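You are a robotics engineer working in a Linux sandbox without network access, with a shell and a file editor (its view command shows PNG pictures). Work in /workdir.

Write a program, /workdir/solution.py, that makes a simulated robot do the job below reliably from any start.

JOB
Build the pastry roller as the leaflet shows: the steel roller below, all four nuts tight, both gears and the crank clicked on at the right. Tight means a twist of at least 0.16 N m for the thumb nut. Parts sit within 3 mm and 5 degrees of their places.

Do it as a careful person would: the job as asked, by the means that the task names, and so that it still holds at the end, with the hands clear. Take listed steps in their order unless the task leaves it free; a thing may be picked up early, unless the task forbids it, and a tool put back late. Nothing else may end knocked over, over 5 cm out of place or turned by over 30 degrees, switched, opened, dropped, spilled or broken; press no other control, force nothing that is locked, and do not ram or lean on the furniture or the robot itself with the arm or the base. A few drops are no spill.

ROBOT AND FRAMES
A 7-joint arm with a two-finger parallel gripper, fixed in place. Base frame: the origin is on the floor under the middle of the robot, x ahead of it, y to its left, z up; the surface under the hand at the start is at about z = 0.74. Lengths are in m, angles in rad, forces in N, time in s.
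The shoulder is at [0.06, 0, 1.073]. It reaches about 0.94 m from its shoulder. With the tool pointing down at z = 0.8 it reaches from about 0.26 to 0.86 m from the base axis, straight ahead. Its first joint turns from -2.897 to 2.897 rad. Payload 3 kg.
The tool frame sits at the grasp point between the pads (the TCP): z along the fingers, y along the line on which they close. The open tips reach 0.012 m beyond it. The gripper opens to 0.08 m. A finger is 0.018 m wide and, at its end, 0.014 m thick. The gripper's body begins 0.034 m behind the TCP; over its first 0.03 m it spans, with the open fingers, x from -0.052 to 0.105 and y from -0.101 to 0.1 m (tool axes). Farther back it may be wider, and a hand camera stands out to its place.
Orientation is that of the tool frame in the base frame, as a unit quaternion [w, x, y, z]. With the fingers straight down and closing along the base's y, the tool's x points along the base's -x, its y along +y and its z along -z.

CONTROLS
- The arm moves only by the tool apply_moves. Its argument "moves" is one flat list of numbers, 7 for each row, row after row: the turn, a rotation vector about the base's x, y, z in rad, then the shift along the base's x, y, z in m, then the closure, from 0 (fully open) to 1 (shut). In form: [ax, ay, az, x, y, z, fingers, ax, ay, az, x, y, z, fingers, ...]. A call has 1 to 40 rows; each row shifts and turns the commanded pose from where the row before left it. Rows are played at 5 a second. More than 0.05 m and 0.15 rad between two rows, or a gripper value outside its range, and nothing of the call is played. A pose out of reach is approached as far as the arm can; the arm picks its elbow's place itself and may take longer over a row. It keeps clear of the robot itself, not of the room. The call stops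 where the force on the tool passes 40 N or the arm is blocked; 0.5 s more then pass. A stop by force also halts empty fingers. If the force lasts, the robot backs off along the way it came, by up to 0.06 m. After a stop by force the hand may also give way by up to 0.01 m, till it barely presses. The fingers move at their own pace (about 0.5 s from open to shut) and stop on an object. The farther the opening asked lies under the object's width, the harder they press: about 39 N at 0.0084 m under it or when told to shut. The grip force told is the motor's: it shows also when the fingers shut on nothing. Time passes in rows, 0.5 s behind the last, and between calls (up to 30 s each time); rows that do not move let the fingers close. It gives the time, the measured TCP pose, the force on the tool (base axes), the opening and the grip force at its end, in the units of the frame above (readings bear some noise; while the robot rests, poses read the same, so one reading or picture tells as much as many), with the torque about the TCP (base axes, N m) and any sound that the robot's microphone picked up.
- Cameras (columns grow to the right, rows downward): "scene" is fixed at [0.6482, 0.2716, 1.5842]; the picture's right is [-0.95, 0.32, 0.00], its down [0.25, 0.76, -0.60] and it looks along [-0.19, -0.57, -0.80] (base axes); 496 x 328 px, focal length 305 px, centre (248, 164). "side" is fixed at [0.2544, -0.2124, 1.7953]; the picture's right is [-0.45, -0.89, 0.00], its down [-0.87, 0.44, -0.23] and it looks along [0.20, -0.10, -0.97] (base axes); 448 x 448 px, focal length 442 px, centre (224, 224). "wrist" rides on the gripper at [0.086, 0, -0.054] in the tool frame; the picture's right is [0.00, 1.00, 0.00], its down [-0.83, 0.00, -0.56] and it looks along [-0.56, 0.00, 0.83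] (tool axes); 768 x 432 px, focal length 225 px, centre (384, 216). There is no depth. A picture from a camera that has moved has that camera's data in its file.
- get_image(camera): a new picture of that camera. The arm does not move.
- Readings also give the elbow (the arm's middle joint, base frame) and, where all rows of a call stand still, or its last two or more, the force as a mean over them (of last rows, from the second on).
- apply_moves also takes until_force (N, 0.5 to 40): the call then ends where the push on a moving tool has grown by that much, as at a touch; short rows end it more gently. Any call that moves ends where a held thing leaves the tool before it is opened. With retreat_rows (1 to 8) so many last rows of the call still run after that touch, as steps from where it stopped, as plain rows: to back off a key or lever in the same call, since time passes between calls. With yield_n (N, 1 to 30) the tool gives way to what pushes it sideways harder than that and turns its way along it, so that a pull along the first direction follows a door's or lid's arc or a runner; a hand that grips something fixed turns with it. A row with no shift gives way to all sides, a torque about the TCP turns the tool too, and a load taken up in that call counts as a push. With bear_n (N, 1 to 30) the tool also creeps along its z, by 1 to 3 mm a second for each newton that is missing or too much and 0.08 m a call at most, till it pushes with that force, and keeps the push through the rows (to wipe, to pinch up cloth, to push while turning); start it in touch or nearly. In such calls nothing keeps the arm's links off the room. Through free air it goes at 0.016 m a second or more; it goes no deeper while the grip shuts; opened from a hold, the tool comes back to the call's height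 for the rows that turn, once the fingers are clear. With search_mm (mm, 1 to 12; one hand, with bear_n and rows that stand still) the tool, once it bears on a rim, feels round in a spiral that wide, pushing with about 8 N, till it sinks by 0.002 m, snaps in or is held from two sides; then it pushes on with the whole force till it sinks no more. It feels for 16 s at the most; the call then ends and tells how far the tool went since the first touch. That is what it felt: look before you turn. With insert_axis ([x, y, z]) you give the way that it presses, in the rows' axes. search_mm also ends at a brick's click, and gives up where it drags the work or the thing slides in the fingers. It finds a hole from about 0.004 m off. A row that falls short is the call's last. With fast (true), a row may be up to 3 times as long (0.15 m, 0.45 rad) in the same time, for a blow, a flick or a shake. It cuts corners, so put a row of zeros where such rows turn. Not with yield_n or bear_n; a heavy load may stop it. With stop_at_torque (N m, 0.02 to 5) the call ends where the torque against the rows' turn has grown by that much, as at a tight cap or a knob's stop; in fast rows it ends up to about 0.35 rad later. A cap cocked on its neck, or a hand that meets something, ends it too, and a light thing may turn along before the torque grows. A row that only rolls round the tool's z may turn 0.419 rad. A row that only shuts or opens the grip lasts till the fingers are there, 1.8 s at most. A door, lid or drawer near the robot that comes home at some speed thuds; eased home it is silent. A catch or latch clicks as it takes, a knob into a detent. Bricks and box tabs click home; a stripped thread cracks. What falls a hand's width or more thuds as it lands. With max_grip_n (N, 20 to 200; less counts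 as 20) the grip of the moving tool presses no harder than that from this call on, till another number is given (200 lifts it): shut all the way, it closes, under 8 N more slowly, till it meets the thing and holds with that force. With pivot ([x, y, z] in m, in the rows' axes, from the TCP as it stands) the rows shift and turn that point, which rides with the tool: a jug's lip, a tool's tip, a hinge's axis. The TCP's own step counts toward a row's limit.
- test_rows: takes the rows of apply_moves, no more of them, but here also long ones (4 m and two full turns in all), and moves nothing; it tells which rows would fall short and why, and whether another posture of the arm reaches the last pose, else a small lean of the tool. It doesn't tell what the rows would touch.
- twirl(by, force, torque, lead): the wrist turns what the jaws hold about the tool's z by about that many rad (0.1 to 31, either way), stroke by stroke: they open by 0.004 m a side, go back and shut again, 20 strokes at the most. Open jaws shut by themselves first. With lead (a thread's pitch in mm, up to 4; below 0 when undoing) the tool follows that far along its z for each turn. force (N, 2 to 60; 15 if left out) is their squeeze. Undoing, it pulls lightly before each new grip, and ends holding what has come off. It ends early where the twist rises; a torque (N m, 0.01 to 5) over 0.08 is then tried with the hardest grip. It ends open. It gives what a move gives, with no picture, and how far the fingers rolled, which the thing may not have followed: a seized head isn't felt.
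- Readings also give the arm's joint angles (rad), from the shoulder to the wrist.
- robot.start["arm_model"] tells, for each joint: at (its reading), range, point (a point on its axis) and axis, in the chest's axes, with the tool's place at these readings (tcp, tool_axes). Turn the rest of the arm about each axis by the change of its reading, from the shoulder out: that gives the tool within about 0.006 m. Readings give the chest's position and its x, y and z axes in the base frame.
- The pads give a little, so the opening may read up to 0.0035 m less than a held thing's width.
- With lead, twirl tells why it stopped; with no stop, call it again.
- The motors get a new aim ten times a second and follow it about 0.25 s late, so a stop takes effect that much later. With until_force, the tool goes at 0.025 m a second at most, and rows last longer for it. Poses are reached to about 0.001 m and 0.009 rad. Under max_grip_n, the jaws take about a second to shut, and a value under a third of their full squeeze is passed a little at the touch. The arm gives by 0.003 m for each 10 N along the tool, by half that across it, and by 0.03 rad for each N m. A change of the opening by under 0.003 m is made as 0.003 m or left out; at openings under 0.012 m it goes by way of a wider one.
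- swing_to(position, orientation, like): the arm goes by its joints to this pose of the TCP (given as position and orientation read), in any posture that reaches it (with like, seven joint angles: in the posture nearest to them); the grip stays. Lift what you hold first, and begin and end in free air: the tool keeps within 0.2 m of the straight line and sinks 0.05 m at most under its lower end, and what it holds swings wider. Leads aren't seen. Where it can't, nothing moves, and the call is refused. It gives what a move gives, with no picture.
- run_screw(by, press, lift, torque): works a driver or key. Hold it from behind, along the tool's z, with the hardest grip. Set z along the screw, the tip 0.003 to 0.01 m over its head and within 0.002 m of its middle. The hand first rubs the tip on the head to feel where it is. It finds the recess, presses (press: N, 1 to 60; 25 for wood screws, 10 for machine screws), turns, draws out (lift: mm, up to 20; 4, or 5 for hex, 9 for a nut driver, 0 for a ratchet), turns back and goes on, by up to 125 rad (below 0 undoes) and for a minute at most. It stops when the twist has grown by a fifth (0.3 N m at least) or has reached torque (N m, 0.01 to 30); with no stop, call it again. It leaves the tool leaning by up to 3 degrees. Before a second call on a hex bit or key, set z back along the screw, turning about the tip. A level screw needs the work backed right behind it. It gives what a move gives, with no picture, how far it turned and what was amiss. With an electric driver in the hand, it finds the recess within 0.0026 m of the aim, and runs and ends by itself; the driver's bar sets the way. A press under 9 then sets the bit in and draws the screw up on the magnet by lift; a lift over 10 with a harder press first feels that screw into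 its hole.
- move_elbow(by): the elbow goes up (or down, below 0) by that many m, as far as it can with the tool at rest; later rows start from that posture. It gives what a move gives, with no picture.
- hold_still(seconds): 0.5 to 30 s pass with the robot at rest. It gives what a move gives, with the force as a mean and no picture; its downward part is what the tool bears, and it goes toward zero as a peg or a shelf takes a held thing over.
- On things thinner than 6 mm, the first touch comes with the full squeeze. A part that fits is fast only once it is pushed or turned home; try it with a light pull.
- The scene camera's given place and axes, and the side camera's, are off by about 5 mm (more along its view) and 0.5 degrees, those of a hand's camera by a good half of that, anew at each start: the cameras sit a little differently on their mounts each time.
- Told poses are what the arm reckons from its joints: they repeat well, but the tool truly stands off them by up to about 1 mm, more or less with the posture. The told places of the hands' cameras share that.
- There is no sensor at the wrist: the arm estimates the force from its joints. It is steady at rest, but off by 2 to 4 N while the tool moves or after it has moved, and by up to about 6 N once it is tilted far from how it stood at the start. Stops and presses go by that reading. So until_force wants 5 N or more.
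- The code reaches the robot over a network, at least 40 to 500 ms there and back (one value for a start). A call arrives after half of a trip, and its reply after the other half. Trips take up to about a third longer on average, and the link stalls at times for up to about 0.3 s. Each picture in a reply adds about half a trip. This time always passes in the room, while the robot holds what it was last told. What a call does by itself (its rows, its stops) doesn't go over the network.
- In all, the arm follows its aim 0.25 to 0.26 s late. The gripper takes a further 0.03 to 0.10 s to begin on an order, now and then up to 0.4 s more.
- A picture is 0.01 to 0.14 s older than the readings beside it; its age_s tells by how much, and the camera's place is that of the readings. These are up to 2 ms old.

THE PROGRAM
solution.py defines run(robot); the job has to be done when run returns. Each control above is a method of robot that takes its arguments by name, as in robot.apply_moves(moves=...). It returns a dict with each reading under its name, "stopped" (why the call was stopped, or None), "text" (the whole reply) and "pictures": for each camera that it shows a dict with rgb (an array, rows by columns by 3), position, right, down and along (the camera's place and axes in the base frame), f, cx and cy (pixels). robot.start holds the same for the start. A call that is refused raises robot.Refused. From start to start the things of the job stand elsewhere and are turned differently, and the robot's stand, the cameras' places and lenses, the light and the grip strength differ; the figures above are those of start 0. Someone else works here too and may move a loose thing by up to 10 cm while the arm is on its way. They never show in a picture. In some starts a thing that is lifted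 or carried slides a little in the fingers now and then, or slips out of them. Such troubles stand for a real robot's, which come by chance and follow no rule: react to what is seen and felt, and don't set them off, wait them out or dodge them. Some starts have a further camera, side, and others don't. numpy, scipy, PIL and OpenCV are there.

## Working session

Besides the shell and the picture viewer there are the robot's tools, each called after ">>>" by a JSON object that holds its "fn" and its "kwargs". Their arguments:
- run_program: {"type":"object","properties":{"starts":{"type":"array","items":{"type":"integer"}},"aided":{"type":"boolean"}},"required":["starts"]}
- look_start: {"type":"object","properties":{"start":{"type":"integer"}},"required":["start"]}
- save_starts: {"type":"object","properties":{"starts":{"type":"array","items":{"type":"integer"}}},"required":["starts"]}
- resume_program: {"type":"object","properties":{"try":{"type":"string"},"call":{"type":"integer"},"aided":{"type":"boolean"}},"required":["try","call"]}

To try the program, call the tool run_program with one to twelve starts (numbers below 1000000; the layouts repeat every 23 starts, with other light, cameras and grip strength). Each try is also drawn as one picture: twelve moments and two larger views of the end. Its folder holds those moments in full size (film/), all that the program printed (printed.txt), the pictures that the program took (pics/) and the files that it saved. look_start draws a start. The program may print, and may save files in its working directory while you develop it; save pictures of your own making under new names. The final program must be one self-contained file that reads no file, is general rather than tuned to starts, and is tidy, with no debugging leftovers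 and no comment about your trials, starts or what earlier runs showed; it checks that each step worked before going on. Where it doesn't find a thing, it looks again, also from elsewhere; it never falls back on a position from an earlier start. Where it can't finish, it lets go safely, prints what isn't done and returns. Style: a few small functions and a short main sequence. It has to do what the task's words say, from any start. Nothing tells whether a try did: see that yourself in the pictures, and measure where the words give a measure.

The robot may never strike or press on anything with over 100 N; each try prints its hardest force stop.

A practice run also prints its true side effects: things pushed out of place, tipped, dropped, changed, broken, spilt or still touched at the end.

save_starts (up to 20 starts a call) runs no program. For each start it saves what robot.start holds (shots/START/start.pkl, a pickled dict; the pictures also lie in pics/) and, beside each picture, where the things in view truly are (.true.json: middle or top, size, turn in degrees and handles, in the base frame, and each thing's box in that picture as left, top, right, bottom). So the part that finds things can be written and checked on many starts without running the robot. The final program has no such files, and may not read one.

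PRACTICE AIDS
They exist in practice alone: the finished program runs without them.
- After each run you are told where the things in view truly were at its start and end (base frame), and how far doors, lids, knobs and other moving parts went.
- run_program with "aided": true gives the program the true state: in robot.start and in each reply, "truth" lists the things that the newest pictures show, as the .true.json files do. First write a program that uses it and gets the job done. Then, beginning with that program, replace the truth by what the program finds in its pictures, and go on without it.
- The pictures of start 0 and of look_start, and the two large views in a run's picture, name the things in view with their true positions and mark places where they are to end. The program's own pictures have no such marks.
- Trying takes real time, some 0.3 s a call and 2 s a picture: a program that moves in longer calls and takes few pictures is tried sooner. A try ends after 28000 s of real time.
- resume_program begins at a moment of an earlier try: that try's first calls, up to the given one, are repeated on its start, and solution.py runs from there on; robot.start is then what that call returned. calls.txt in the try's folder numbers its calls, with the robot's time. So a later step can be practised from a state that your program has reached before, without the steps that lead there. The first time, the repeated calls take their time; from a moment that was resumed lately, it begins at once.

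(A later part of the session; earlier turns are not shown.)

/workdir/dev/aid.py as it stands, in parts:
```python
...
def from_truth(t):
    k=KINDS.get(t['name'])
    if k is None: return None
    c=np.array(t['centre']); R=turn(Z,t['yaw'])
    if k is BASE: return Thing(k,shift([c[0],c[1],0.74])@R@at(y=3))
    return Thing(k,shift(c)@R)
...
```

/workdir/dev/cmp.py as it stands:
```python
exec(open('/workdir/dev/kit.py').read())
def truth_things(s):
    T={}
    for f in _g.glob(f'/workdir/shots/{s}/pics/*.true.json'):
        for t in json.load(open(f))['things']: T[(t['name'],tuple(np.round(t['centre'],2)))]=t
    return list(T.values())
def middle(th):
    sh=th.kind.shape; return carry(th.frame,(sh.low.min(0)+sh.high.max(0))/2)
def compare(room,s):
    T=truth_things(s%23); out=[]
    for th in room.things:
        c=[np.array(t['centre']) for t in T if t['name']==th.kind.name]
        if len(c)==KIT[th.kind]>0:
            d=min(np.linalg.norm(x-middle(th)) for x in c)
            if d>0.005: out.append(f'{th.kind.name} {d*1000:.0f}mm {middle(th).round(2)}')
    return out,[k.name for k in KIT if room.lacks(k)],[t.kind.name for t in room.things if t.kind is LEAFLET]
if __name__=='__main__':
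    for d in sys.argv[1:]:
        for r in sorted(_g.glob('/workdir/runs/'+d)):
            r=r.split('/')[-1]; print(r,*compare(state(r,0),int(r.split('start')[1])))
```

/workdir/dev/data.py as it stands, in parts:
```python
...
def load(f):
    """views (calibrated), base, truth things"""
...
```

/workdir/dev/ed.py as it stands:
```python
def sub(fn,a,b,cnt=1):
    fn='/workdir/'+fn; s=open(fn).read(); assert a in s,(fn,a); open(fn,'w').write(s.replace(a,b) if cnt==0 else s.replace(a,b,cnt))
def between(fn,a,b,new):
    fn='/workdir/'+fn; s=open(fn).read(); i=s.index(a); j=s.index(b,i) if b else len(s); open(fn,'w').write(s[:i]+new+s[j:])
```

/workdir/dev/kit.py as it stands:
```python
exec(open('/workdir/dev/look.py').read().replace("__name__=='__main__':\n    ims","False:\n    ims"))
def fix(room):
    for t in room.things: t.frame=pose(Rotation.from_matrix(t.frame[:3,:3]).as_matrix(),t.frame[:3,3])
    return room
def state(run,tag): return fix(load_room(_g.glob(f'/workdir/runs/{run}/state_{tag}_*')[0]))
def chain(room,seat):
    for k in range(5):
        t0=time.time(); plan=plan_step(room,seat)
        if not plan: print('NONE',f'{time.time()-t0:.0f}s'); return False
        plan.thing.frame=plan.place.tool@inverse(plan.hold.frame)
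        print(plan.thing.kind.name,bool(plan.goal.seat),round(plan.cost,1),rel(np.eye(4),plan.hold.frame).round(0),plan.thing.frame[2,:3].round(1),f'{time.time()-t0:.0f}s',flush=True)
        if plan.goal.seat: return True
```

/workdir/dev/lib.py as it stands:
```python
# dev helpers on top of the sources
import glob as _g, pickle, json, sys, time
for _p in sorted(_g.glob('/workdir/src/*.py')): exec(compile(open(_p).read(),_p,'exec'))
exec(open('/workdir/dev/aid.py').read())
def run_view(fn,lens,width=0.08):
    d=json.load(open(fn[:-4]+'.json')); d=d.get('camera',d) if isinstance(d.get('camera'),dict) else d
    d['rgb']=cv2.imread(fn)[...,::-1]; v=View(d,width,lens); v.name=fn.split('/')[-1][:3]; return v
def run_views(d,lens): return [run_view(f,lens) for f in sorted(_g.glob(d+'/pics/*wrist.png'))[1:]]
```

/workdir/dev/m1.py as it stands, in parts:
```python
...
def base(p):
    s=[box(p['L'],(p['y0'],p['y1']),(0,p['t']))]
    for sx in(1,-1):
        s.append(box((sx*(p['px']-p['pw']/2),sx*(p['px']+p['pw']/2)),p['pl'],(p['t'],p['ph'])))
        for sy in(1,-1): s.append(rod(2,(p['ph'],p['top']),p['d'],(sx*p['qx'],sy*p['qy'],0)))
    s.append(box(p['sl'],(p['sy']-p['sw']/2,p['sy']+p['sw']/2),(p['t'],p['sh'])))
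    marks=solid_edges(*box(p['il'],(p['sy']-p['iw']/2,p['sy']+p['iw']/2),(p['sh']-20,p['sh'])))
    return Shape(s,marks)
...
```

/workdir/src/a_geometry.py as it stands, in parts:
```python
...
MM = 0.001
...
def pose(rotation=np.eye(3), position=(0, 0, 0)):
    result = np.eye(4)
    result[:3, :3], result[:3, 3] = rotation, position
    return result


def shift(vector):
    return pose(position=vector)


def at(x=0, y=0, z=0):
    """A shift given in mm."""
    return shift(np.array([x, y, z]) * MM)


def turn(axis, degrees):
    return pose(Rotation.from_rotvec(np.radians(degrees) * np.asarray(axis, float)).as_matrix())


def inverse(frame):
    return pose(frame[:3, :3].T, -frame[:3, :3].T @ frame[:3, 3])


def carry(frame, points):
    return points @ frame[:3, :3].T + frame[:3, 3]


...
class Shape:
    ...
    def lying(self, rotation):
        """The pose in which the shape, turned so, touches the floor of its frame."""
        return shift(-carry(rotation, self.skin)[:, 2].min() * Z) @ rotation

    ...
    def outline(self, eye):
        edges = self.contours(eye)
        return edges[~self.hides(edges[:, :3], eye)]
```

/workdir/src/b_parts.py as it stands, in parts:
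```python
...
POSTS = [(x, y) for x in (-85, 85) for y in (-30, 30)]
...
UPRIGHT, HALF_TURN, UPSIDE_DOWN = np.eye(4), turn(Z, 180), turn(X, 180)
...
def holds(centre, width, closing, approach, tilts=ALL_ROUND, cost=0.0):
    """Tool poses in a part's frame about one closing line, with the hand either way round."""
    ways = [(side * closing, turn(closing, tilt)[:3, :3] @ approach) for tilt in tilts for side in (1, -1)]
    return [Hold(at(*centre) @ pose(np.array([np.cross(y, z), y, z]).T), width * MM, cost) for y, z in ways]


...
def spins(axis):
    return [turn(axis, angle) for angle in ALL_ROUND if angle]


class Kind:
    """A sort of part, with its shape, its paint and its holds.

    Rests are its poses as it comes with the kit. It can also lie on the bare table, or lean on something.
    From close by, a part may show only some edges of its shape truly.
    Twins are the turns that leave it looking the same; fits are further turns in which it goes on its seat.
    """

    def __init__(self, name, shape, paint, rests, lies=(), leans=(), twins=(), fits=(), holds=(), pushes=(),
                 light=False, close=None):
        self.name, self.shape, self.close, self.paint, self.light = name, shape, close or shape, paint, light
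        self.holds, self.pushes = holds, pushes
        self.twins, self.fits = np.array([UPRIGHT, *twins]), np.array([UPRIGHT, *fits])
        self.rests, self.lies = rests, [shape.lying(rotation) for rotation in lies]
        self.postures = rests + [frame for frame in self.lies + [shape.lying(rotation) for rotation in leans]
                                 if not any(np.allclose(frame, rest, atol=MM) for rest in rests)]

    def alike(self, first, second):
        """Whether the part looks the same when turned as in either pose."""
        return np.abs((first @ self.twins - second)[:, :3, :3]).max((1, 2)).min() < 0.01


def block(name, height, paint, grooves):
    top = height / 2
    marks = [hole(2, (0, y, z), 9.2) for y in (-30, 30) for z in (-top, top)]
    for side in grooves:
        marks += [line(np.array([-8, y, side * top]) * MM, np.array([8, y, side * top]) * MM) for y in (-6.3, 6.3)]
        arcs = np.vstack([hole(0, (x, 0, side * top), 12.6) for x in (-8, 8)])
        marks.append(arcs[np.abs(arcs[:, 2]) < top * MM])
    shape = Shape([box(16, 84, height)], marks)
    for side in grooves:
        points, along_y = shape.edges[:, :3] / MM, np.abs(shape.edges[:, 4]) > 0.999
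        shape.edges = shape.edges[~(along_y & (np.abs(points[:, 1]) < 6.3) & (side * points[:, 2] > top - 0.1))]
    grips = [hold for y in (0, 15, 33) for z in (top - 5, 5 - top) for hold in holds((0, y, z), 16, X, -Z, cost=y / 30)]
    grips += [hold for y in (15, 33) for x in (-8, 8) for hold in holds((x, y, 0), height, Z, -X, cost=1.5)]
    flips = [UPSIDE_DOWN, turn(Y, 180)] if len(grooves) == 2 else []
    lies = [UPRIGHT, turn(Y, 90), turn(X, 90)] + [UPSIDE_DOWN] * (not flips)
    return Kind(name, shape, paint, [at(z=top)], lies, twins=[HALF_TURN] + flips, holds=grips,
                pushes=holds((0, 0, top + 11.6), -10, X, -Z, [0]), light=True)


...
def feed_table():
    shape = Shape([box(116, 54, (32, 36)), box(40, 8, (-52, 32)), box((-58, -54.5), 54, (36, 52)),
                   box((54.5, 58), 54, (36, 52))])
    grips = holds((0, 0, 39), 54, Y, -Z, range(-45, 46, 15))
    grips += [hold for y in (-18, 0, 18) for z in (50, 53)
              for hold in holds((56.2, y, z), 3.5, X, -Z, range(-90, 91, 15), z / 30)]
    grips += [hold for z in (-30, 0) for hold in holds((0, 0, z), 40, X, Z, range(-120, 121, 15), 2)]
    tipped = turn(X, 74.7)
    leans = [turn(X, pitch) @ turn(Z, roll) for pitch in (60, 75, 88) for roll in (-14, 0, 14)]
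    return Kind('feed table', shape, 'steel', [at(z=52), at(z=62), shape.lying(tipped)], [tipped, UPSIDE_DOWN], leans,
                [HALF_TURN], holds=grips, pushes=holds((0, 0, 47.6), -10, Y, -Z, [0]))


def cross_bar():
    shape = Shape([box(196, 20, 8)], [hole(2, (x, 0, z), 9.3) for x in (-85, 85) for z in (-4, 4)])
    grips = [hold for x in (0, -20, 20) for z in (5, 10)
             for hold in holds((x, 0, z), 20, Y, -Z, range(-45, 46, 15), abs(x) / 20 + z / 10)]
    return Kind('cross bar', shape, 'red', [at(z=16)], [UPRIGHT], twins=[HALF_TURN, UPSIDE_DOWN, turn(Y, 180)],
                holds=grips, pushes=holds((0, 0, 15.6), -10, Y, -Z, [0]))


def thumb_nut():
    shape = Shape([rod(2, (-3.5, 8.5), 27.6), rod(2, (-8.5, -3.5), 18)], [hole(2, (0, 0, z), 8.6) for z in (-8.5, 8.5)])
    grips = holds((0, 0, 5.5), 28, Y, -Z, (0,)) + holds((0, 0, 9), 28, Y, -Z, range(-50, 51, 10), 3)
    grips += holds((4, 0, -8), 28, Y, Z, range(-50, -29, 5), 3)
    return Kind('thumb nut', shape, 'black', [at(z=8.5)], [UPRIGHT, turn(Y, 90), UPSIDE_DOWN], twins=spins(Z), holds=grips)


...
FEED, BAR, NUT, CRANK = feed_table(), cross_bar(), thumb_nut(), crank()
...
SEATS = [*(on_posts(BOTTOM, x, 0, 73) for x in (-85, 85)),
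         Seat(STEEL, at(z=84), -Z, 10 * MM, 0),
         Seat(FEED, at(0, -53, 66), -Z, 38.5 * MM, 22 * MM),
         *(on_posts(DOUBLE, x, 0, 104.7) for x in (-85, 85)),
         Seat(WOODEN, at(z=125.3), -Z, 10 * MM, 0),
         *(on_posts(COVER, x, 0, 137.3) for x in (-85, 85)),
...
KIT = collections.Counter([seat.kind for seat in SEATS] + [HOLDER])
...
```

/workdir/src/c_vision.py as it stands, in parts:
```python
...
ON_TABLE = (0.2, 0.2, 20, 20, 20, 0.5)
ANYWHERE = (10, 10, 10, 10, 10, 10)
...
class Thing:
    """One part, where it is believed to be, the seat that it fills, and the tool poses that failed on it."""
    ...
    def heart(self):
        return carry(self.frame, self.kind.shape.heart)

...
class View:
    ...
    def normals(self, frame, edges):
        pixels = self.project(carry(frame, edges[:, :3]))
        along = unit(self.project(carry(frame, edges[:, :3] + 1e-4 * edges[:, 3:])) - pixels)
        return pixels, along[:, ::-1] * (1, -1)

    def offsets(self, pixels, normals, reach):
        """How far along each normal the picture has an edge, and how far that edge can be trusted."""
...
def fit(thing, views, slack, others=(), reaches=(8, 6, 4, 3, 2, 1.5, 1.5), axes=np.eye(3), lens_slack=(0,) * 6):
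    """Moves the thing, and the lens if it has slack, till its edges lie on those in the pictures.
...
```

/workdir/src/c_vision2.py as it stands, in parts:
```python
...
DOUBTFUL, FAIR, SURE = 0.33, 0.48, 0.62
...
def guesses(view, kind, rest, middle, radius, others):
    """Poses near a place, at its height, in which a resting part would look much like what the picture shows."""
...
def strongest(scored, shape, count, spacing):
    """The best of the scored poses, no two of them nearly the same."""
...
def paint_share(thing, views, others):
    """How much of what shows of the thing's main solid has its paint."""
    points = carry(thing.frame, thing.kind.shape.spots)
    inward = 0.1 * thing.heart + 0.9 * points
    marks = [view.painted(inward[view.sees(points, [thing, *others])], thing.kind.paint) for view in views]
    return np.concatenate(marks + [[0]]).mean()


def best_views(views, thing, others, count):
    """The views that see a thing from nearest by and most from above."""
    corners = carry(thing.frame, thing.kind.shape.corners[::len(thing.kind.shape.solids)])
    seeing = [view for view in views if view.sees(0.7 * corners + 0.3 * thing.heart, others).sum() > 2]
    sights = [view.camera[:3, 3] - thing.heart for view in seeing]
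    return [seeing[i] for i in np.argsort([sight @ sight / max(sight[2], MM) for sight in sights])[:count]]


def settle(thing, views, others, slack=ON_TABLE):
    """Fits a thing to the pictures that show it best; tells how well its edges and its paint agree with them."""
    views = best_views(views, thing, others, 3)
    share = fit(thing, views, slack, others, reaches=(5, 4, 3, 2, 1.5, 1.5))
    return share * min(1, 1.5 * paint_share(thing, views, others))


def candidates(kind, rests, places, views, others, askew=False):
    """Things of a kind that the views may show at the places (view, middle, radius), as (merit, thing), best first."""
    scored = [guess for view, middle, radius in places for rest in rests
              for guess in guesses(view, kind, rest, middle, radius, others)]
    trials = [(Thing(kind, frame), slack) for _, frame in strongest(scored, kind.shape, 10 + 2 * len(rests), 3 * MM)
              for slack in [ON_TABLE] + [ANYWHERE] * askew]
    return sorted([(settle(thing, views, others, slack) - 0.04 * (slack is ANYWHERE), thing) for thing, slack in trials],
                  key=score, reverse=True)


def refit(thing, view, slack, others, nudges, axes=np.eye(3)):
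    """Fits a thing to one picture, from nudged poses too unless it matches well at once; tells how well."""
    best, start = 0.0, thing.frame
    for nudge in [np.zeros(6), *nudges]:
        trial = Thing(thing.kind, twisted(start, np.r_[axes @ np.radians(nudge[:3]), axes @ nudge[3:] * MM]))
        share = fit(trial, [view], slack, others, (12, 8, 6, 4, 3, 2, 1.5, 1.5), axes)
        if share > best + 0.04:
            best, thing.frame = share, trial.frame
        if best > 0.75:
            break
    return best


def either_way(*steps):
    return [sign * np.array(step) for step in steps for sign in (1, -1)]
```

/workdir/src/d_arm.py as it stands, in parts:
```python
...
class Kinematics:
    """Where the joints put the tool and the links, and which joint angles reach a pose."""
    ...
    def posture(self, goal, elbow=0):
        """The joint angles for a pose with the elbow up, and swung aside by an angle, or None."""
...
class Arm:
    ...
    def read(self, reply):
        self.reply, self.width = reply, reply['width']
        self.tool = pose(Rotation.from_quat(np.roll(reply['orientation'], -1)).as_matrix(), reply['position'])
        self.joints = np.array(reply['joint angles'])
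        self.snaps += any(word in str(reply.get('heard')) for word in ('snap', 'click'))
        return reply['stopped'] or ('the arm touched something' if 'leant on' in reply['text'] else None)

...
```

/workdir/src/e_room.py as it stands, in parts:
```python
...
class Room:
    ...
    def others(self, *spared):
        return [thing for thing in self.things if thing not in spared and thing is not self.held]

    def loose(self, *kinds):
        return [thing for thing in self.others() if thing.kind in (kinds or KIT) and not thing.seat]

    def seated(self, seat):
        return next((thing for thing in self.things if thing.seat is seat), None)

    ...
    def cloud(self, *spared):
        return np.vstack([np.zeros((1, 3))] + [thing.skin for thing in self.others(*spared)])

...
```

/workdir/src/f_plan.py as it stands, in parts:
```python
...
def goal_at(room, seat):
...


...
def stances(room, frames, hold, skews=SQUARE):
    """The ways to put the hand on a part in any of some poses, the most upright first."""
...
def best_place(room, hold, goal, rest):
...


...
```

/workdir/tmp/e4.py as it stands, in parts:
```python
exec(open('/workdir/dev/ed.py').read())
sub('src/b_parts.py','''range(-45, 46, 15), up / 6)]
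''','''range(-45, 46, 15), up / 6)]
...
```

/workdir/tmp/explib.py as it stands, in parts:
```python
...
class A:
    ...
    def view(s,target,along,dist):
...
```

View /workdir/tmp/a.png

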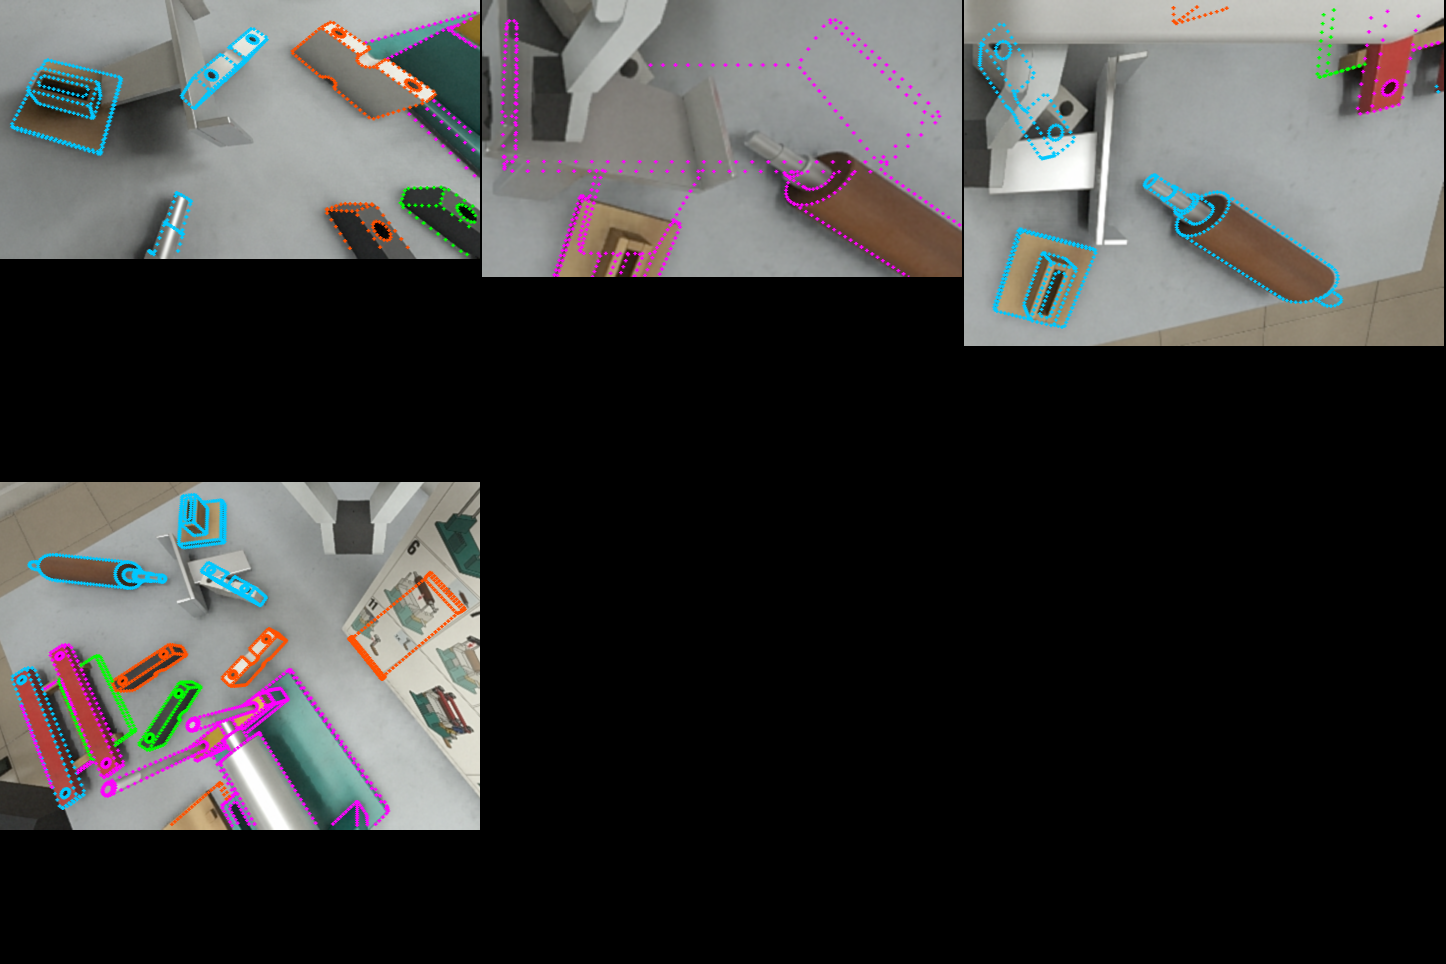

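```bash
cd /workdir; for r in runs/02[3-9]* runs/030*; do [ -f $r/log.txt ] && echo "$r picks=$(grep -c ' grip ' $r/log.txt) :: $(grep TROUBLE $r/log.txt | sed 's/.*TROUBLE the //; s/\[.*//' | tr '\n' ';')"; done; cat dev/rehearse.py
```

```text
runs/024_start32 picks=11 :: #76 TROUBLE there is no free way ;bearing cover slipped out ;#236 TROUBLE there is no free way ;
runs/024_start46 picks=15 :: grip on the thumb nut failed ;#235 TROUBLE there is no free way ;
runs/025_start46 picks=7 :: feed table slipped out ;double bearing slipped out ;feed table cannot be gripped ;feed table cannot be gripped ;feed table cannot be gripped ;feed table cannot be gripped ;
runs/025_start6 picks=19 :: bottom bearing slipped out ;bottom bearing has moved ;thumb nut is not as it was ;blue gear cannot be gripped ;blue gear cannot be gripped ;blue gear cannot be gripped ;blue gear cannot be gripped ;blue gear cannot be gripped ;blue gear cannot be gripped ;blue gear cannot be gripped ;
runs/026_start6 picks=1 :: yellow gear is not on its guide ;yellow gear cannot be gripped ;
runs/027_start6 picks=4 :: yellow gear does not go on ;crank is not as it was ;crank is not on its guide ;crank cannot be gripped ;
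runs/028_start6 picks=0 :: 
runs/029_start0 picks=19 :: crank is not on its guide ;crank cannot be gripped ;
runs/029_start10 picks=22 :: thumb nut does not go on ;thumb nut has moved ;thumb nut has moved ;#550 TROUBLE swing_to was refused: it found no way there; nothing moved ;#568 TROUBLE swing_to was refused: it found no way there; nothing moved ;thumb nut is not as it was ;#616 TROUBLE swing_to was refused: it found no way there; nothing moved ;thumb nut is not as it was ;#664 TROUBLE swing_to was refused: it found no way there; nothing moved ;thumb nut is not as it was ;#712 TROUBLE swing_to was refused: it found no way there; nothing moved ;#730 TROUBLE swing_to was refused: it found no way there; nothing moved ;
runs/029_start3 picks=47 :: wooden roller is not as it was ;bearing cover slipped out ;bearing cover has moved ;bearing cover has moved ;bearing cover slipped out ;
runs/029_start5 picks=17 :: steel roller has moved ;wooden roller is not as it was ;crank cannot be gripped ;
runs/029_start7 picks=18 :: steel roller is not as it was ;yellow gear is not as it was ;crank cannot be gripped ;
runs/029_start8 picks=18 :: bottom bearing is not as it was ;feed table slipped out ;double bearing is not as it was ;yellow gear slipped out ;yellow gear cannot be gripped ;
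runs/030_start1 picks=19 :: 
runs/030_start11 picks=19 :: 
runs/030_start12 picks=17 :: wooden roller does not sit well in the hand ;thumb nut slipped out ;thumb nut cannot be gripped ;
runs/030_start13 picks=6 :: feed table slipped out ;feed table slipped out ;feed table cannot be gripped ;
runs/030_start14 picks=25 :: bearing cover slipped out ;bearing cover does not sit well in the hand ;bearing cover slipped out ;bearing cover does not sit well in the hand ;
runs/030_start15 picks=16 :: feed table is not as it was ;double bearing slipped out ;
runs/030_start2 picks=12 :: bottom bearing is not as it was ;grip on the double bearing failed ;wooden roller cannot be gripped ;
runs/030_start4 picks=20 :: feed table is not as it was ;double bearing slipped out ;
runs/030_start9 picks=18 :: 
exec(open('/workdir/dev/lib.py').read())
class Fake:
    def __init__(s,st): s.start=st
def truth_room(s):
    st=pickle.load(open(f'/workdir/shots/{s}/start.pkl','rb')); room=Room(Fake(st)); T={}
    for f in _g.glob(f'/workdir/shots/{s}/pics/*.true.json'):
        for t in json.load(open(f))['things']: T[(t['name'],tuple(t['centre']))]=t
    return room
def rehearse(room,name):
    out=[]; t0=time.time()
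    for seat in SEATS:
        if not room.loose(seat.kind): out.append(f'{seat.kind.name[:5]}:MISSING'); continue
        for k in range(5):
            plan=plan_step(room,seat)
            if not plan: out.append(f'{seat.kind.name[:5]}:NONE'); th=room.loose(seat.kind)[0]; th.frame=goal_at(room,seat).frames[0]; th.seat=seat; room.merge(th); break
            plan.thing.frame=shift(0*Z)@plan.place.tool@inverse(plan.hold.frame)
            if plan.goal.seat:
                plan.thing.seat=seat; room.merge(plan.thing); out.append(f'{plan.cost:.1f}'); break
            out.append(f'[{plan.thing.kind.name[:5]} {plan.cost:.1f}]')
    print(name,' '.join(out),f'{time.time()-t0:.0f}s',flush=True)
def load_room(fn):
    S=pickle.load(open(fn,'rb')); room=Room(Fake(S['start'])); unpack(room,S); return room
if __name__=='__main__':
    for fn in sys.argv[1:]: rehearse(load_room(fn),fn.split('/')[1][4:])
```

```bash
cd /workdir; cat dev/lib.py | head -30; cat > tmp/t40.py <<'E'
exec(open('/workdir/dev/kit.py').read())
room=state('030_start15','end'); m=room.arm.model
print(m.limits, m.shoulder)
for seat in SEATS[11:15]:
    f=room.base.frame@seat.frame; print(f[:3,3], np.linalg.norm(f[:2,3]-m.shoulder[:2]))
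    for st in stances(room,goal_at(room,seat).frames,NUT.holds[0])[:1]:
        print(' ',m.posture(st.tool), m.posture(shift(0.05*Z)@st.tool))
import glob
for s in range(23):
    st=pickle.load(open(f'/workdir/shots/{s}/start.pkl','rb')); k=Kinematics(st)
    T={}
    for f in glob.glob(f'/workdir/shots/{s}/pics/*.true.json'):
        for t in json.load(open(f))['things']:
            if t['name']=='roller base': b=from_truth(t)
    print(s,k.shoulder.round(3),[round(float(np.linalg.norm(carry(b.frame,np.array([x,y,0])*MM)[:2]-k.shoulder[:2])),3) for x,y in POSTS])
E
OMP_NUM_THREADS=1 python3 tmp/t40.py
```

```text
# dev helpers on top of the sources
import glob as _g, pickle, json, sys, time
for _p in sorted(_g.glob('/workdir/src/*.py')): exec(compile(open(_p).read(),_p,'exec'))
exec(open('/workdir/dev/aid.py').read())
def run_view(fn,lens,width=0.08):
    d=json.load(open(fn[:-4]+'.json')); d=d.get('camera',d) if isinstance(d.get('camera'),dict) else d
    d['rgb']=cv2.imread(fn)[...,::-1]; v=View(d,width,lens); v.name=fn.split('/')[-1][:3]; return v
def run_views(d,lens): return [run_view(f,lens) for f in sorted(_g.glob(d+'/pics/*wrist.png'))[1:]]
[[-2.86  2.86]
 [-1.73  1.73]
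 [-2.86  2.86]
 [ 0.1   3.04]
 [-2.86  2.86]
 [-0.58  3.12]
 [-3.65  2.08]] [ 0.06 -0.    1.07]
[0.33 0.62 0.91] 0.6713597406059157
  None None
[0.33 0.68 0.91] 0.7271635468105514
  None None
[0.5  0.61 0.91] 0.7529208156467687
  None None
[0.5  0.67 0.91] 0.8030770226167206
  None None
0 [0.06 0.   1.07] [0.596, 0.655, 0.585, 0.645]
1 [ 0.06 -0.    1.07] [0.612, 0.669, 0.582, 0.642]
2 [0.06 0.   1.07] [0.467, 0.521, 0.417, 0.477]
3 [0.06 0.   1.07] [0.587, 0.646, 0.584, 0.644]
4 [ 0.06 -0.    1.07] [0.704, 0.722, 0.542, 0.566]
5 [0.06 0.   1.07] [0.615, 0.672, 0.589, 0.649]
6 [ 0.06 -0.    1.07] [0.534, 0.587, 0.635, 0.68]
7 [0.06 0.   1.07] [0.626, 0.681, 0.713, 0.762]
8 [0.06 0.   1.07] [0.597, 0.654, 0.671, 0.722]
9 [0.06 0.   1.07] [0.53, 0.471, 0.584, 0.531]
10 [ 0.06 -0.    1.07] [0.662, 0.722, 0.703, 0.759]
11 [ 0.06 -0.    1.07] [0.565, 0.625, 0.584, 0.642]
12 [0.06 0.   1.07] [0.528, 0.468, 0.544, 0.486]
13 [0.06 0.   1.07] [0.482, 0.542, 0.509, 0.566]
14 [0.06 0.   1.07] [0.555, 0.613, 0.532, 0.592]
15 [ 0.06 -0.    1.07] [0.67, 0.726, 0.752, 0.802]
16 [0.06 0.   1.07] [0.597, 0.655, 0.574, 0.634]
17 [ 0.06 -0.    1.07] [0.565, 0.625, 0.612, 0.667]
18 [0.06 0.   1.07] [0.614, 0.554, 0.638, 0.581]
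19 [0.06 0.   1.07] [0.55, 0.602, 0.485, 0.543]
20 [ 0.06 -0.    1.07] [0.52, 0.58, 0.529, 0.587]
21 [0.06 0.   1.07] [0.641, 0.698, 0.607, 0.667]
22 [ 0.06 -0.    1.07] [0.53, 0.59, 0.579, 0.634]
```

```bash
cd /workdir; tail -12 runs/030_start15/log.txt; cat > tmp/t40.py <<'E'
exec(open('/workdir/dev/kit.py').read())
room=state('030_start15','end'); m=room.arm.model
seat=SEATS[14]; nut=room.seated(seat); g=goal_at(room,seat)
for lean in (0,1,2,3,4,6):
  for lead in (g.lead,0.03,0.02):
    r=[best_place(room,h,g._replace(lead=lead),room.cloud(nut)) for h in holds((0,0,5.5),28,Y,-Z,(lean,-lean))]
    b=min(r,key=score); print(lean,lead,b.cost, None if b.tool is None else m.posture(b.tool))
E
OMP_NUM_THREADS=1 python3 tmp/t40.py
```

```text
#594 relook 0.62 [-0.  0. -4.7 0.1 -0.2 -0.1] 
#596 grip None -0.8 
#598 sight 0.35 0.57 [-0. -0.1 0.  0.5 -0.  0.3] [101]
#602 sight 0.44 0.69 [-0. -0.2 0.  0.2 -0.1 0.1] [102]
#602 base 0.52 0.5 [-0.1 0.6 -0.3 -0.4] [-0.2 0.8 -0.2 -0.5] 
#604 sight 0.45 0.71 [-0. -0.1 0.  0. -0.1 -0. ] [103]
#606 sight 0.44 0.73 [-0. -0.1 0.  0. -0.1 0. ] [104]
#608 sight 0.5 0.64 [-0. -0.2 0.  0.3 -0.  0. ] [105]
#608 went 8.3 0.0 [-2.5, 1.8, 2.3] 0 
#611 inspect 0.83 [-0.3 0.5 -0.  2.  0.6 6.1] [106]
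#623 base 0.56 0.56 [ 0. -0.5 0.3 0.4] [ 0.1 -0.4 0.3 0.4] 
#623 again 0.65 [-0.6 0.6 0. -0.3 -0.4 8. ] [107]
0 0.04350000000000001 inf None
0 0.03 inf None
0 0.02 inf None
1 0.04350000000000001 1.0757768874139657 [ 0.99  1.1   0.01  0.74 -0.01  1.28  0.49]
1 0.03 0.764790367909563 [ 1.    1.12 -0.01  0.72 -0.01  1.3  -2.13]
1 0.02 0.7182529844515662 [ 1.    1.12 -0.01  0.72 -0.01  1.3  -2.13]
2 0.04350000000000001 0.7617273748944622 [ 1.01  1.1  -0.01  0.75 -0.02  1.27 -2.12]
2 0.03 0.6929313987245556 [ 1.01  1.1  -0.01  0.75 -0.02  1.27 -2.12]
2 0.02 0.6531598933361927 [ 1.01  1.1  -0.01  0.75 -0.02  1.27 -2.12]
3 0.04350000000000001 0.693574829909312 [ 1.01  1.08 -0.01  0.79 -0.03  1.24 -2.11]
3 0.03 0.6340771230820278 [ 1.01  1.08 -0.01  0.79 -0.03  1.24 -2.11]
3 0.02 0.599214479917109 [ 1.01  1.08 -0.01  0.79 -0.03  1.24 -2.11]
4 0.04350000000000001 0.6247169241598649 [ 1.01  1.04 -0.01  0.87 -0.04  1.18  0.77]
4 0.03 0.5796663068592628 [ 1.01  1.04 -0.01  0.87 -0.04  1.18  0.77]
4 0.02 0.5527583737627031 [ 1.01  1.04 -0.01  0.87 -0.04  1.18  0.77]
6 0.04350000000000001 0.5053853839898197 [ 1.02  1.01 -0.02  0.94 -0.06  1.12  0.79]
6 0.03 0.47112179677568833 [ 1.02  1.01 -0.02  0.94 -0.06  1.12  0.79]
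6 0.02 0.4498961345702298 [ 1.02  1.01 -0.02  0.94 -0.06  1.12  0.79]
```

```bash
cd /workdir; cat > tmp/t41.py <<'E'
exec(open('/workdir/dev/cmp.py').read().split("if __name__")[0])
def survey_views(run,room):
    n=int(_g.glob(f'/workdir/runs/{run}/state_0_*')[0].split('_')[-1][:-4])
    k=sum(1 for l in open(f'/workdir/runs/{run}/calls.log') if 'get_image' in l and int(l.split()[0][1:])<=n)
    fs=[f for f in sorted(_g.glob(f'/workdir/runs/{run}/pics/*wrist.png')) if not f.split('/')[-1].startswith('000')][:k]
    return [run_view(f,room.lens) for f in fs]
def measures(th,views,others):
    vs=best_views(views,th,others,3); out=[]
    for v in vs:
        e=v.outline(th,others)
        if not len(e): continue
        px,n=v.normals(th.frame,e); off,tr=v.offsets(px,n,1.5)
        g=(px+off[:,None]*n).astype(np.float32)[None]
        al=n[:,::-1]*(1,-1)
        f=lambda d: cv2.remap(v.image,(g+d).astype(np.float32),None,cv2.INTER_CUBIC)[0]
        sn=np.linalg.norm(f(0.7*n)-f(-0.7*n),axis=1); st=np.linalg.norm(f(0.7*al)-f(-0.7*al),axis=1)
        ok=tr*(np.abs(off)<0.8)
        bg=np.mean([ (lambda o,t: t*(np.abs(o)<0.8))(*v.offsets(px+s*n,n,1.5)) for s in (-5,-3.5,3.5,5)],0)
        out.append(np.c_[ok,ok*(st<0.4*sn),bg])
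    return np.vstack(out).mean(0) if out else np.zeros(3)
if __name__=='__main__':
  for run in sys.argv[1:]:
    room=state(run,0); views=survey_views(run,room); print(run,len(views),compare(room,int(run.split('start')[1])))
    for th in room.loose():
        m=measures(th,views,room.others(th)); print(f'  {th.kind.name:15s}',th.heart.round(2),m.round(2),round(paint_share(th,best_views(views,th,room.others(th),3),room.others(th)),2))
E
OMP_NUM_THREADS=1 python3 tmp/t41.py 030_start2 030_start12
```

```text
030_start2 25 (['double bearing 816mm [ 0.27 -0.55  0.75]', 'bearing cover 255mm [0.42 0.15 0.75]'], [], ['leaflet'])
  thumb nut       [ 0.45 -0.09  0.75] [0.96 0.93 0.14] 0.78
  bottom bearing  [0.55 0.32 0.75] [0.96 0.87 0.22] 0.93
  bottom bearing  [0.59 0.44 0.75] [0.86 0.77 0.18] 0.93
  bearing cover   [0.49 0.4  0.75] [0.87 0.79 0.17] 0.76
  double bearing  [0.63 0.18 0.76] [0.93 0.87 0.24] 0.89
  thumb nut       [ 0.37 -0.03  0.75] [0.87 0.86 0.13] 0.95
  cross bar       [0.3  0.38 0.76] [0.95 0.93 0.12] 0.98
  thumb nut       [ 0.37 -0.13  0.75] [0.85 0.81 0.13] 0.95
  thumb nut       [ 0.44 -0.04  0.75] [0.87 0.86 0.14] 0.91
  cross bar       [0.35 0.38 0.76] [0.88 0.84 0.18] 0.98
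  wooden roller   [0.39 0.15 0.77] [0.77 0.55 0.15] 0.99
  holder          [0.5  0.52 0.74] [0.66 0.57 0.22] 0.98
  yellow gear     [ 0.34 -0.19  0.77] [0.76 0.48 0.3 ] 0.99
  steel roller    [0.32 0.14 0.77] [0.73 0.57 0.17] 0.73
  crank           [ 0.5  -0.23  0.75] [0.66 0.49 0.28] 0.97
  blue gear       [ 0.34 -0.24  0.77] [0.7  0.48 0.25] 0.91
  feed table      [0.37 0.57 0.79] [0.6  0.51 0.19] 1.0
  double bearing  [ 0.27 -0.55  0.75] [0.5  0.42 0.1 ] 0.94
  bearing cover   [0.42 0.15 0.75] [0.54 0.47 0.14] 0.78
030_start12 11 (['steel roller 41mm [0.25 0.24 0.77]'], [], ['leaflet'])
  bottom bearing  [0.45 0.49 0.75] [0.98 0.84 0.26] 0.92
  bearing cover   [0.15 0.55 0.75] [0.99 0.92 0.24] 0.95
  bottom bearing  [0.12 0.31 0.75] [0.96 0.88 0.22] 0.75
  bearing cover   [0.25 0.6  0.75] [0.96 0.91 0.2 ] 0.92
  double bearing  [0.39 0.57 0.76] [0.94 0.89 0.22] 0.95
  thumb nut       [0.42 0.17 0.75] [0.94 0.92 0.17] 0.82
  thumb nut       [0.48 0.06 0.75] [0.93 0.93 0.13] 0.98
  double bearing  [0.25 0.47 0.76] [0.92 0.84 0.22] 0.97
  thumb nut       [0.48 0.2  0.75] [0.91 0.9  0.16] 0.73
  cross bar       [0.1  0.47 0.76] [0.89 0.85 0.2 ] 0.96
  holder          [0.13 0.64 0.75] [0.78 0.69 0.26] 0.95
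  thumb nut       [0.44 0.09 0.75] [0.87 0.84 0.13] 0.83
  cross bar       [0.06 0.44 0.76] [0.84 0.81 0.2 ] 0.97
  wooden roller   [0.32 0.28 0.77] [0.81 0.6  0.25] 0.99
  blue gear       [0.64 0.03 0.77] [0.79 0.58 0.26] 0.95
  yellow gear     [0.62 0.07 0.77] [0.78 0.42 0.35] 0.99
  feed table      [0.25 0.77 0.83] [0.76 0.65 0.17] 0.99
  crank           [0.7  0.22 0.75] [0.76 0.56 0.3 ] 0.94
  steel roller    [0.26 0.23 0.77] [0.55 0.39 0.17] 0.71
```

```bash
cd /workdir; cp -r src tmp/src_ctx6; cat > tmp/e1.py <<'E'
exec(open('/workdir/dev/ed.py').read())
between('src/b_parts.py','class Kind:','def block(','''class Kind:
    """A sort of part, with its shape, its paint and its holds.

    Rests are its poses as it comes with the kit; lies are those on the bare table.
    Twins are the turns that leave it looking the same; fits are further turns in which it goes on its seat.
    A crisp part shows nearly all of its edges. From close by, a part may show only some of them truly.
    """

    def __init__(self, name, shape, paint, rests, lies=(), twins=(), fits=(), holds=(), pushes=(),
                 light=False, crisp=False, close=None):
        self.name, self.shape, self.close, self.paint = name, shape, close or shape, paint
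        self.holds, self.pushes, self.light, self.crisp = holds, pushes, light, crisp
        self.twins, self.fits = np.array([UPRIGHT, *twins]), np.array([UPRIGHT, *fits])
        self.rests, self.lies = rests, [shape.lying(rotation) for rotation in lies]
        self.postures = rests + [lie for lie in self.lies if not any(np.allclose(lie, rest, atol=MM) for rest in rests)]

    def alike(self, first, second):
        """Whether the part looks the same when turned as in either pose."""
        return np.abs((first @ self.twins - second)[:, :3, :3]).max((1, 2)).min() < 0.01

    @functools.cached_property
    def leans(self):
        """Poses in which the part may lean on something, spread evenly between its lies."""
        frames = list(self.lies)
        for pitch, roll in itertools.product(range(-90, 91, 10), range(0, 360, 10)):
            rotation = turn(X, pitch) @ turn(Y, roll)
            if ((rotation @ self.twins)[:, 2, :3] @ np.array(frames)[:, 2, :3].T).max() < 0.945:
                frames.append(self.shape.lying(rotation))
        return frames[len(self.lies):]


''')
sub('src/b_parts.py',"[0]), light=True)","[0]), light=True, crisp=True)")
sub('src/b_parts.py',"""    leans = [turn(X, pitch) @ turn(Z, roll) for pitch in (60, 75, 88) for roll in (-14, 0, 14)]
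    return Kind('feed table', shape, 'steel', [at(z=52), at(z=62), shape.lying(tipped)], [tipped, UPSIDE_DOWN], leans,
                [HALF_TURN], holds""","""    return Kind('feed table', shape, 'steel', [at(z=52), at(z=62), shape.lying(tipped)], [tipped, UPSIDE_DOWN],
                [HALF_TURN], holds""")
sub('src/b_parts.py',"pushes=holds((0, 0, 15.6), -10, Y, -Z, [0]))","pushes=holds((0, 0, 15.6), -10, Y, -Z, [0]), crisp=True)")
sub('src/b_parts.py',"UPSIDE_DOWN], twins=spins(Z), holds=grips)","UPSIDE_DOWN], twins=spins(Z),\n                holds=grips, crisp=True)")
between('src/c_vision2.py','def settle(','def refit(','''def settle(thing, views, others, slack=ON_TABLE):
    """Fits a thing to the pictures that show it best; tells how well its edges and its paint agree with them."""
    views = best_views(views, thing, others, 3)
    share = fit(thing, views, slack, others, (10, 8, 6) * (slack is ANYWHERE) + (5, 4, 3, 2, 1.5, 1.5))
    return share * min(1, 1.5 * paint_share(thing, views, others))


def evidence(thing, views, others):
    """By how much the thing's edges that the pictures show outweigh those that they lack."""
    outlines = [(view, view.outline(thing, others)) for view in views]
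    matches = [view.offsets(*view.normals(thing.frame, edges), 2) for view, edges in outlines if len(edges)]
    return sum((trust * (np.abs(offsets) < 1.2) - 0.4).sum() for offsets, trust in matches)


def turn_about(thing, views, others):
    """Turns a thing end for end where the pictures clearly show it so; tells whether it did."""
    heart = shift(thing.kind.shape.heart)
    turned = [Thing(thing.kind, thing.frame @ heart @ turn(axis, 180) @ inverse(heart)) for axis in (X, Y, Z)]
    weight, best = max(((evidence(other, views, others), other) for other in turned), key=score)
    clearly = weight > max(evidence(thing, views, others), 0) + 8 * len(views)
    if clearly:
        thing.frame = best.frame
    return clearly


def rate(thing, views, others, slack=ON_TABLE):
    """Fits a thing that may or may not be there, and gives the merit of the belief in it."""
    merit = settle(thing, views, others, slack)
    if merit > DOUBTFUL and thing.kind.holds and turn_about(thing, best_views(views, thing, others, 3), others):
        merit = settle(thing, views, others, slack)
    return merit - 0.04 * (slack is ANYWHERE) - 0.15 * thing.kind.crisp


def candidates(kind, rests, places, views, others, askew=False):
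    """Things of a kind that the views may show at the places (view, middle, radius), as (merit, thing), best first."""
    scored = [guess for view, middle, radius in places for rest in rests
              for guess in guesses(view, kind, rest, middle, radius, others)]
    trials = [(Thing(kind, frame), slack) for _, frame in strongest(scored, kind.shape, 10 + 2 * len(rests), 3 * MM)
              for slack in [ON_TABLE] + [ANYWHERE] * askew]
    return sorted([(rate(thing, views, others, slack), thing) for thing, slack in trials], key=score, reverse=True)


''')
E
python3 tmp/e1.py; cat > tmp/t42.py <<'E'
exec(open('/workdir/tmp/t41.py').read().split("if __name__")[0])
print({k.name:len(k.leans) for k in KIT if k.holds})
for run in sys.argv[1:]:
    room=state(run,0); views=survey_views(run,room); out=[]
    for th in room.loose():
        if not th.kind.holds: continue
        o=room.others(th); vs=best_views(views,th,o,3); heart=shift(th.kind.shape.heart)
        e0=evidence(th,vs,o); es=[evidence(Thing(th.kind,th.frame@heart@turn(a,180)@inverse(heart)),vs,o) for a in (X,Y,Z)]
        es=[e for e,a in zip(es,(X,Y,Z)) if not th.kind.alike(UPRIGHT,turn(a,180))]
        if es: out.append(f'{th.kind.name[:6]} {(max(es)-e0)/len(vs):.0f}')
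    print(run,' '.join(sorted(out)))
E
OMP_NUM_THREADS=1 python3 tmp/t42.py $(ls runs | grep -E '^0(29|30)')
```

```text
Traceback (most recent call last):
  File "/workdir/tmp/t42.py", line 1, in <module>
    exec(open('/workdir/tmp/t41.py').read().split("if __name__")[0])
    ~~~~^^^^^^^^^^^^^^^^^^^^^^^^^^^^^^^^^^^^^^^^^^^^^^^^^^^^^^^^^^^^
  File "<string>", line 1
    exec(open('/workdir/dev/cmp.py').read().split("
                                                  ^
SyntaxError: unterminated string literal (detected at line 1)
```

```bash
cd /workdir; python3 - <<'E'
s=open('tmp/t41.py').read(); i=s.index('def survey_views'); j=s.index('def measures')
c=open('dev/cmp.py').read(); a=c.index('def truth_things'); b=c.index('if __name__')
open('dev/kit.py','a').write(c[a:b]+s[i:j]+'''def views_between(run,lens,n0,n1):
    L=[l for l in open(f'/workdir/runs/{run}/calls.log')]; W={}; w=0.08; ns=[]
    for l in L:
        if '| width: ' in l: w=float(l.split('| width: ')[1].split()[0])
        if 'get_image' in l: ns.append((int(l.split()[0][1:]),w))
    fs=[f for f in sorted(_g.glob(f'/workdir/runs/{run}/pics/*wrist.png')) if not f.split('/')[-1].startswith('000')]
    return [run_view(f,lens,max(w,1e-4)) for f,(n,w) in zip(fs,ns) if n0<=n<=n1]
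''')
open('dev/cmp.py','w').write(c[:a]+c[b:])
E
sed -i "1s/.*/exec(open('\/workdir\/dev\/kit.py').read())/" tmp/t42.py; OMP_NUM_THREADS=1 python3 tmp/t42.py $(ls runs | grep -E '^0(29|30)')
```

```text
{'bottom bearing': 42, 'steel roller': 8, 'feed table': 43, 'double bearing': 21, 'wooden roller': 8, 'bearing cover': 42, 'cross bar': 24, 'thumb nut': 6, 'yellow gear': 6, 'blue gear': 6, 'crank': 96}
029_start0 bearin -8 bearin -9 blue g -18 bottom -7 bottom -9 crank -57 feed t -100 steel  -29 thumb  -17 thumb  -19 thumb  -19 thumb  -22 wooden -17 yellow -9
029_start10 bearin -3 bearin -9 blue g -19 bottom -7 bottom -9 crank -74 feed t -78 steel  -18 thumb  -16 thumb  -16 thumb  -20 thumb  -22 wooden -19 yellow -19
029_start3 bearin -10 bearin -11 blue g -21 bottom -6 bottom -8 crank -82 feed t -70 steel  -20 thumb  -15 thumb  -15 thumb  -18 thumb  -19 wooden -15 yellow -12
029_start5 bearin -10 bearin -11 blue g -17 bottom -3 bottom -5 crank -66 feed t -89 steel  -27 thumb  -15 thumb  -19 thumb  -21 thumb  -21 wooden -19 yellow -13
029_start7 bearin -9 bearin -9 blue g -23 bottom -6 bottom -9 crank -71 feed t -54 steel  -17 thumb  -15 thumb  -16 thumb  -17 thumb  -19 wooden -11 yellow -13
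029_start8 bearin -9 bearin -9 blue g -21 bottom -5 bottom -9 crank -61 feed t -60 steel  -23 thumb  -15 thumb  -16 thumb  -18 thumb  -22 wooden -16 yellow -21
030_start1 bearin -1 bearin -3 blue g -15 bottom -10 bottom -6 crank -67 feed t -76 steel  -17 thumb  -16 thumb  -17 thumb  -20 thumb  -20 wooden -17 yellow -19
030_start11 bearin -5 bearin -9 blue g -22 bottom -10 bottom -10 crank -77 feed t -88 steel  -32 thumb  -17 thumb  -18 thumb  -21 thumb  -24 wooden -15 yellow -21
030_start12 bearin -7 bearin -7 blue g -20 bottom -5 bottom -9 crank -86 feed t -80 steel  19 thumb  -16 thumb  -16 thumb  -16 thumb  -21 wooden -15 yellow -15
030_start13 bearin -12 bearin -5 blue g -23 bottom -11 bottom -6 crank -53 feed t -96 steel  -24 thumb  -12 thumb  -15 thumb  -18 thumb  -21 wooden -18 yellow -22
030_start14 bearin -5 bearin -7 blue g -20 bottom -5 bottom -6 crank -61 feed t -80 steel  -29 thumb  -16 thumb  -19 thumb  -19 thumb  -20 wooden -20 yellow -20
030_start15 bearin -10 bearin -6 blue g -16 bottom -10 bottom -6 crank -61 feed t -55 steel  -26 thumb  -16 thumb  -18 thumb  -20 thumb  -23 wooden -17 yellow -19
030_start2 bearin -2 bearin -9 blue g -25 bottom -10 bottom -8 crank -72 feed t -114 steel  -24 thumb  -16 thumb  -17 thumb  -19 thumb  -22 wooden -18 yellow -24
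030_start4 bearin -6 bearin -8 blue g -20 bottom -4 bottom -8 crank -64 feed t -71 steel  -23 thumb  -17 thumb  -19 thumb  -20 thumb  -23 wooden -10 yellow -9
030_start9 bearin -3 bearin -6 blue g -22 bottom -8 bottom -9 crank -72 feed t -86 steel  -23 thumb  -13 thumb  -15 thumb  -17 thumb  -18 wooden -18 yellow -14
```

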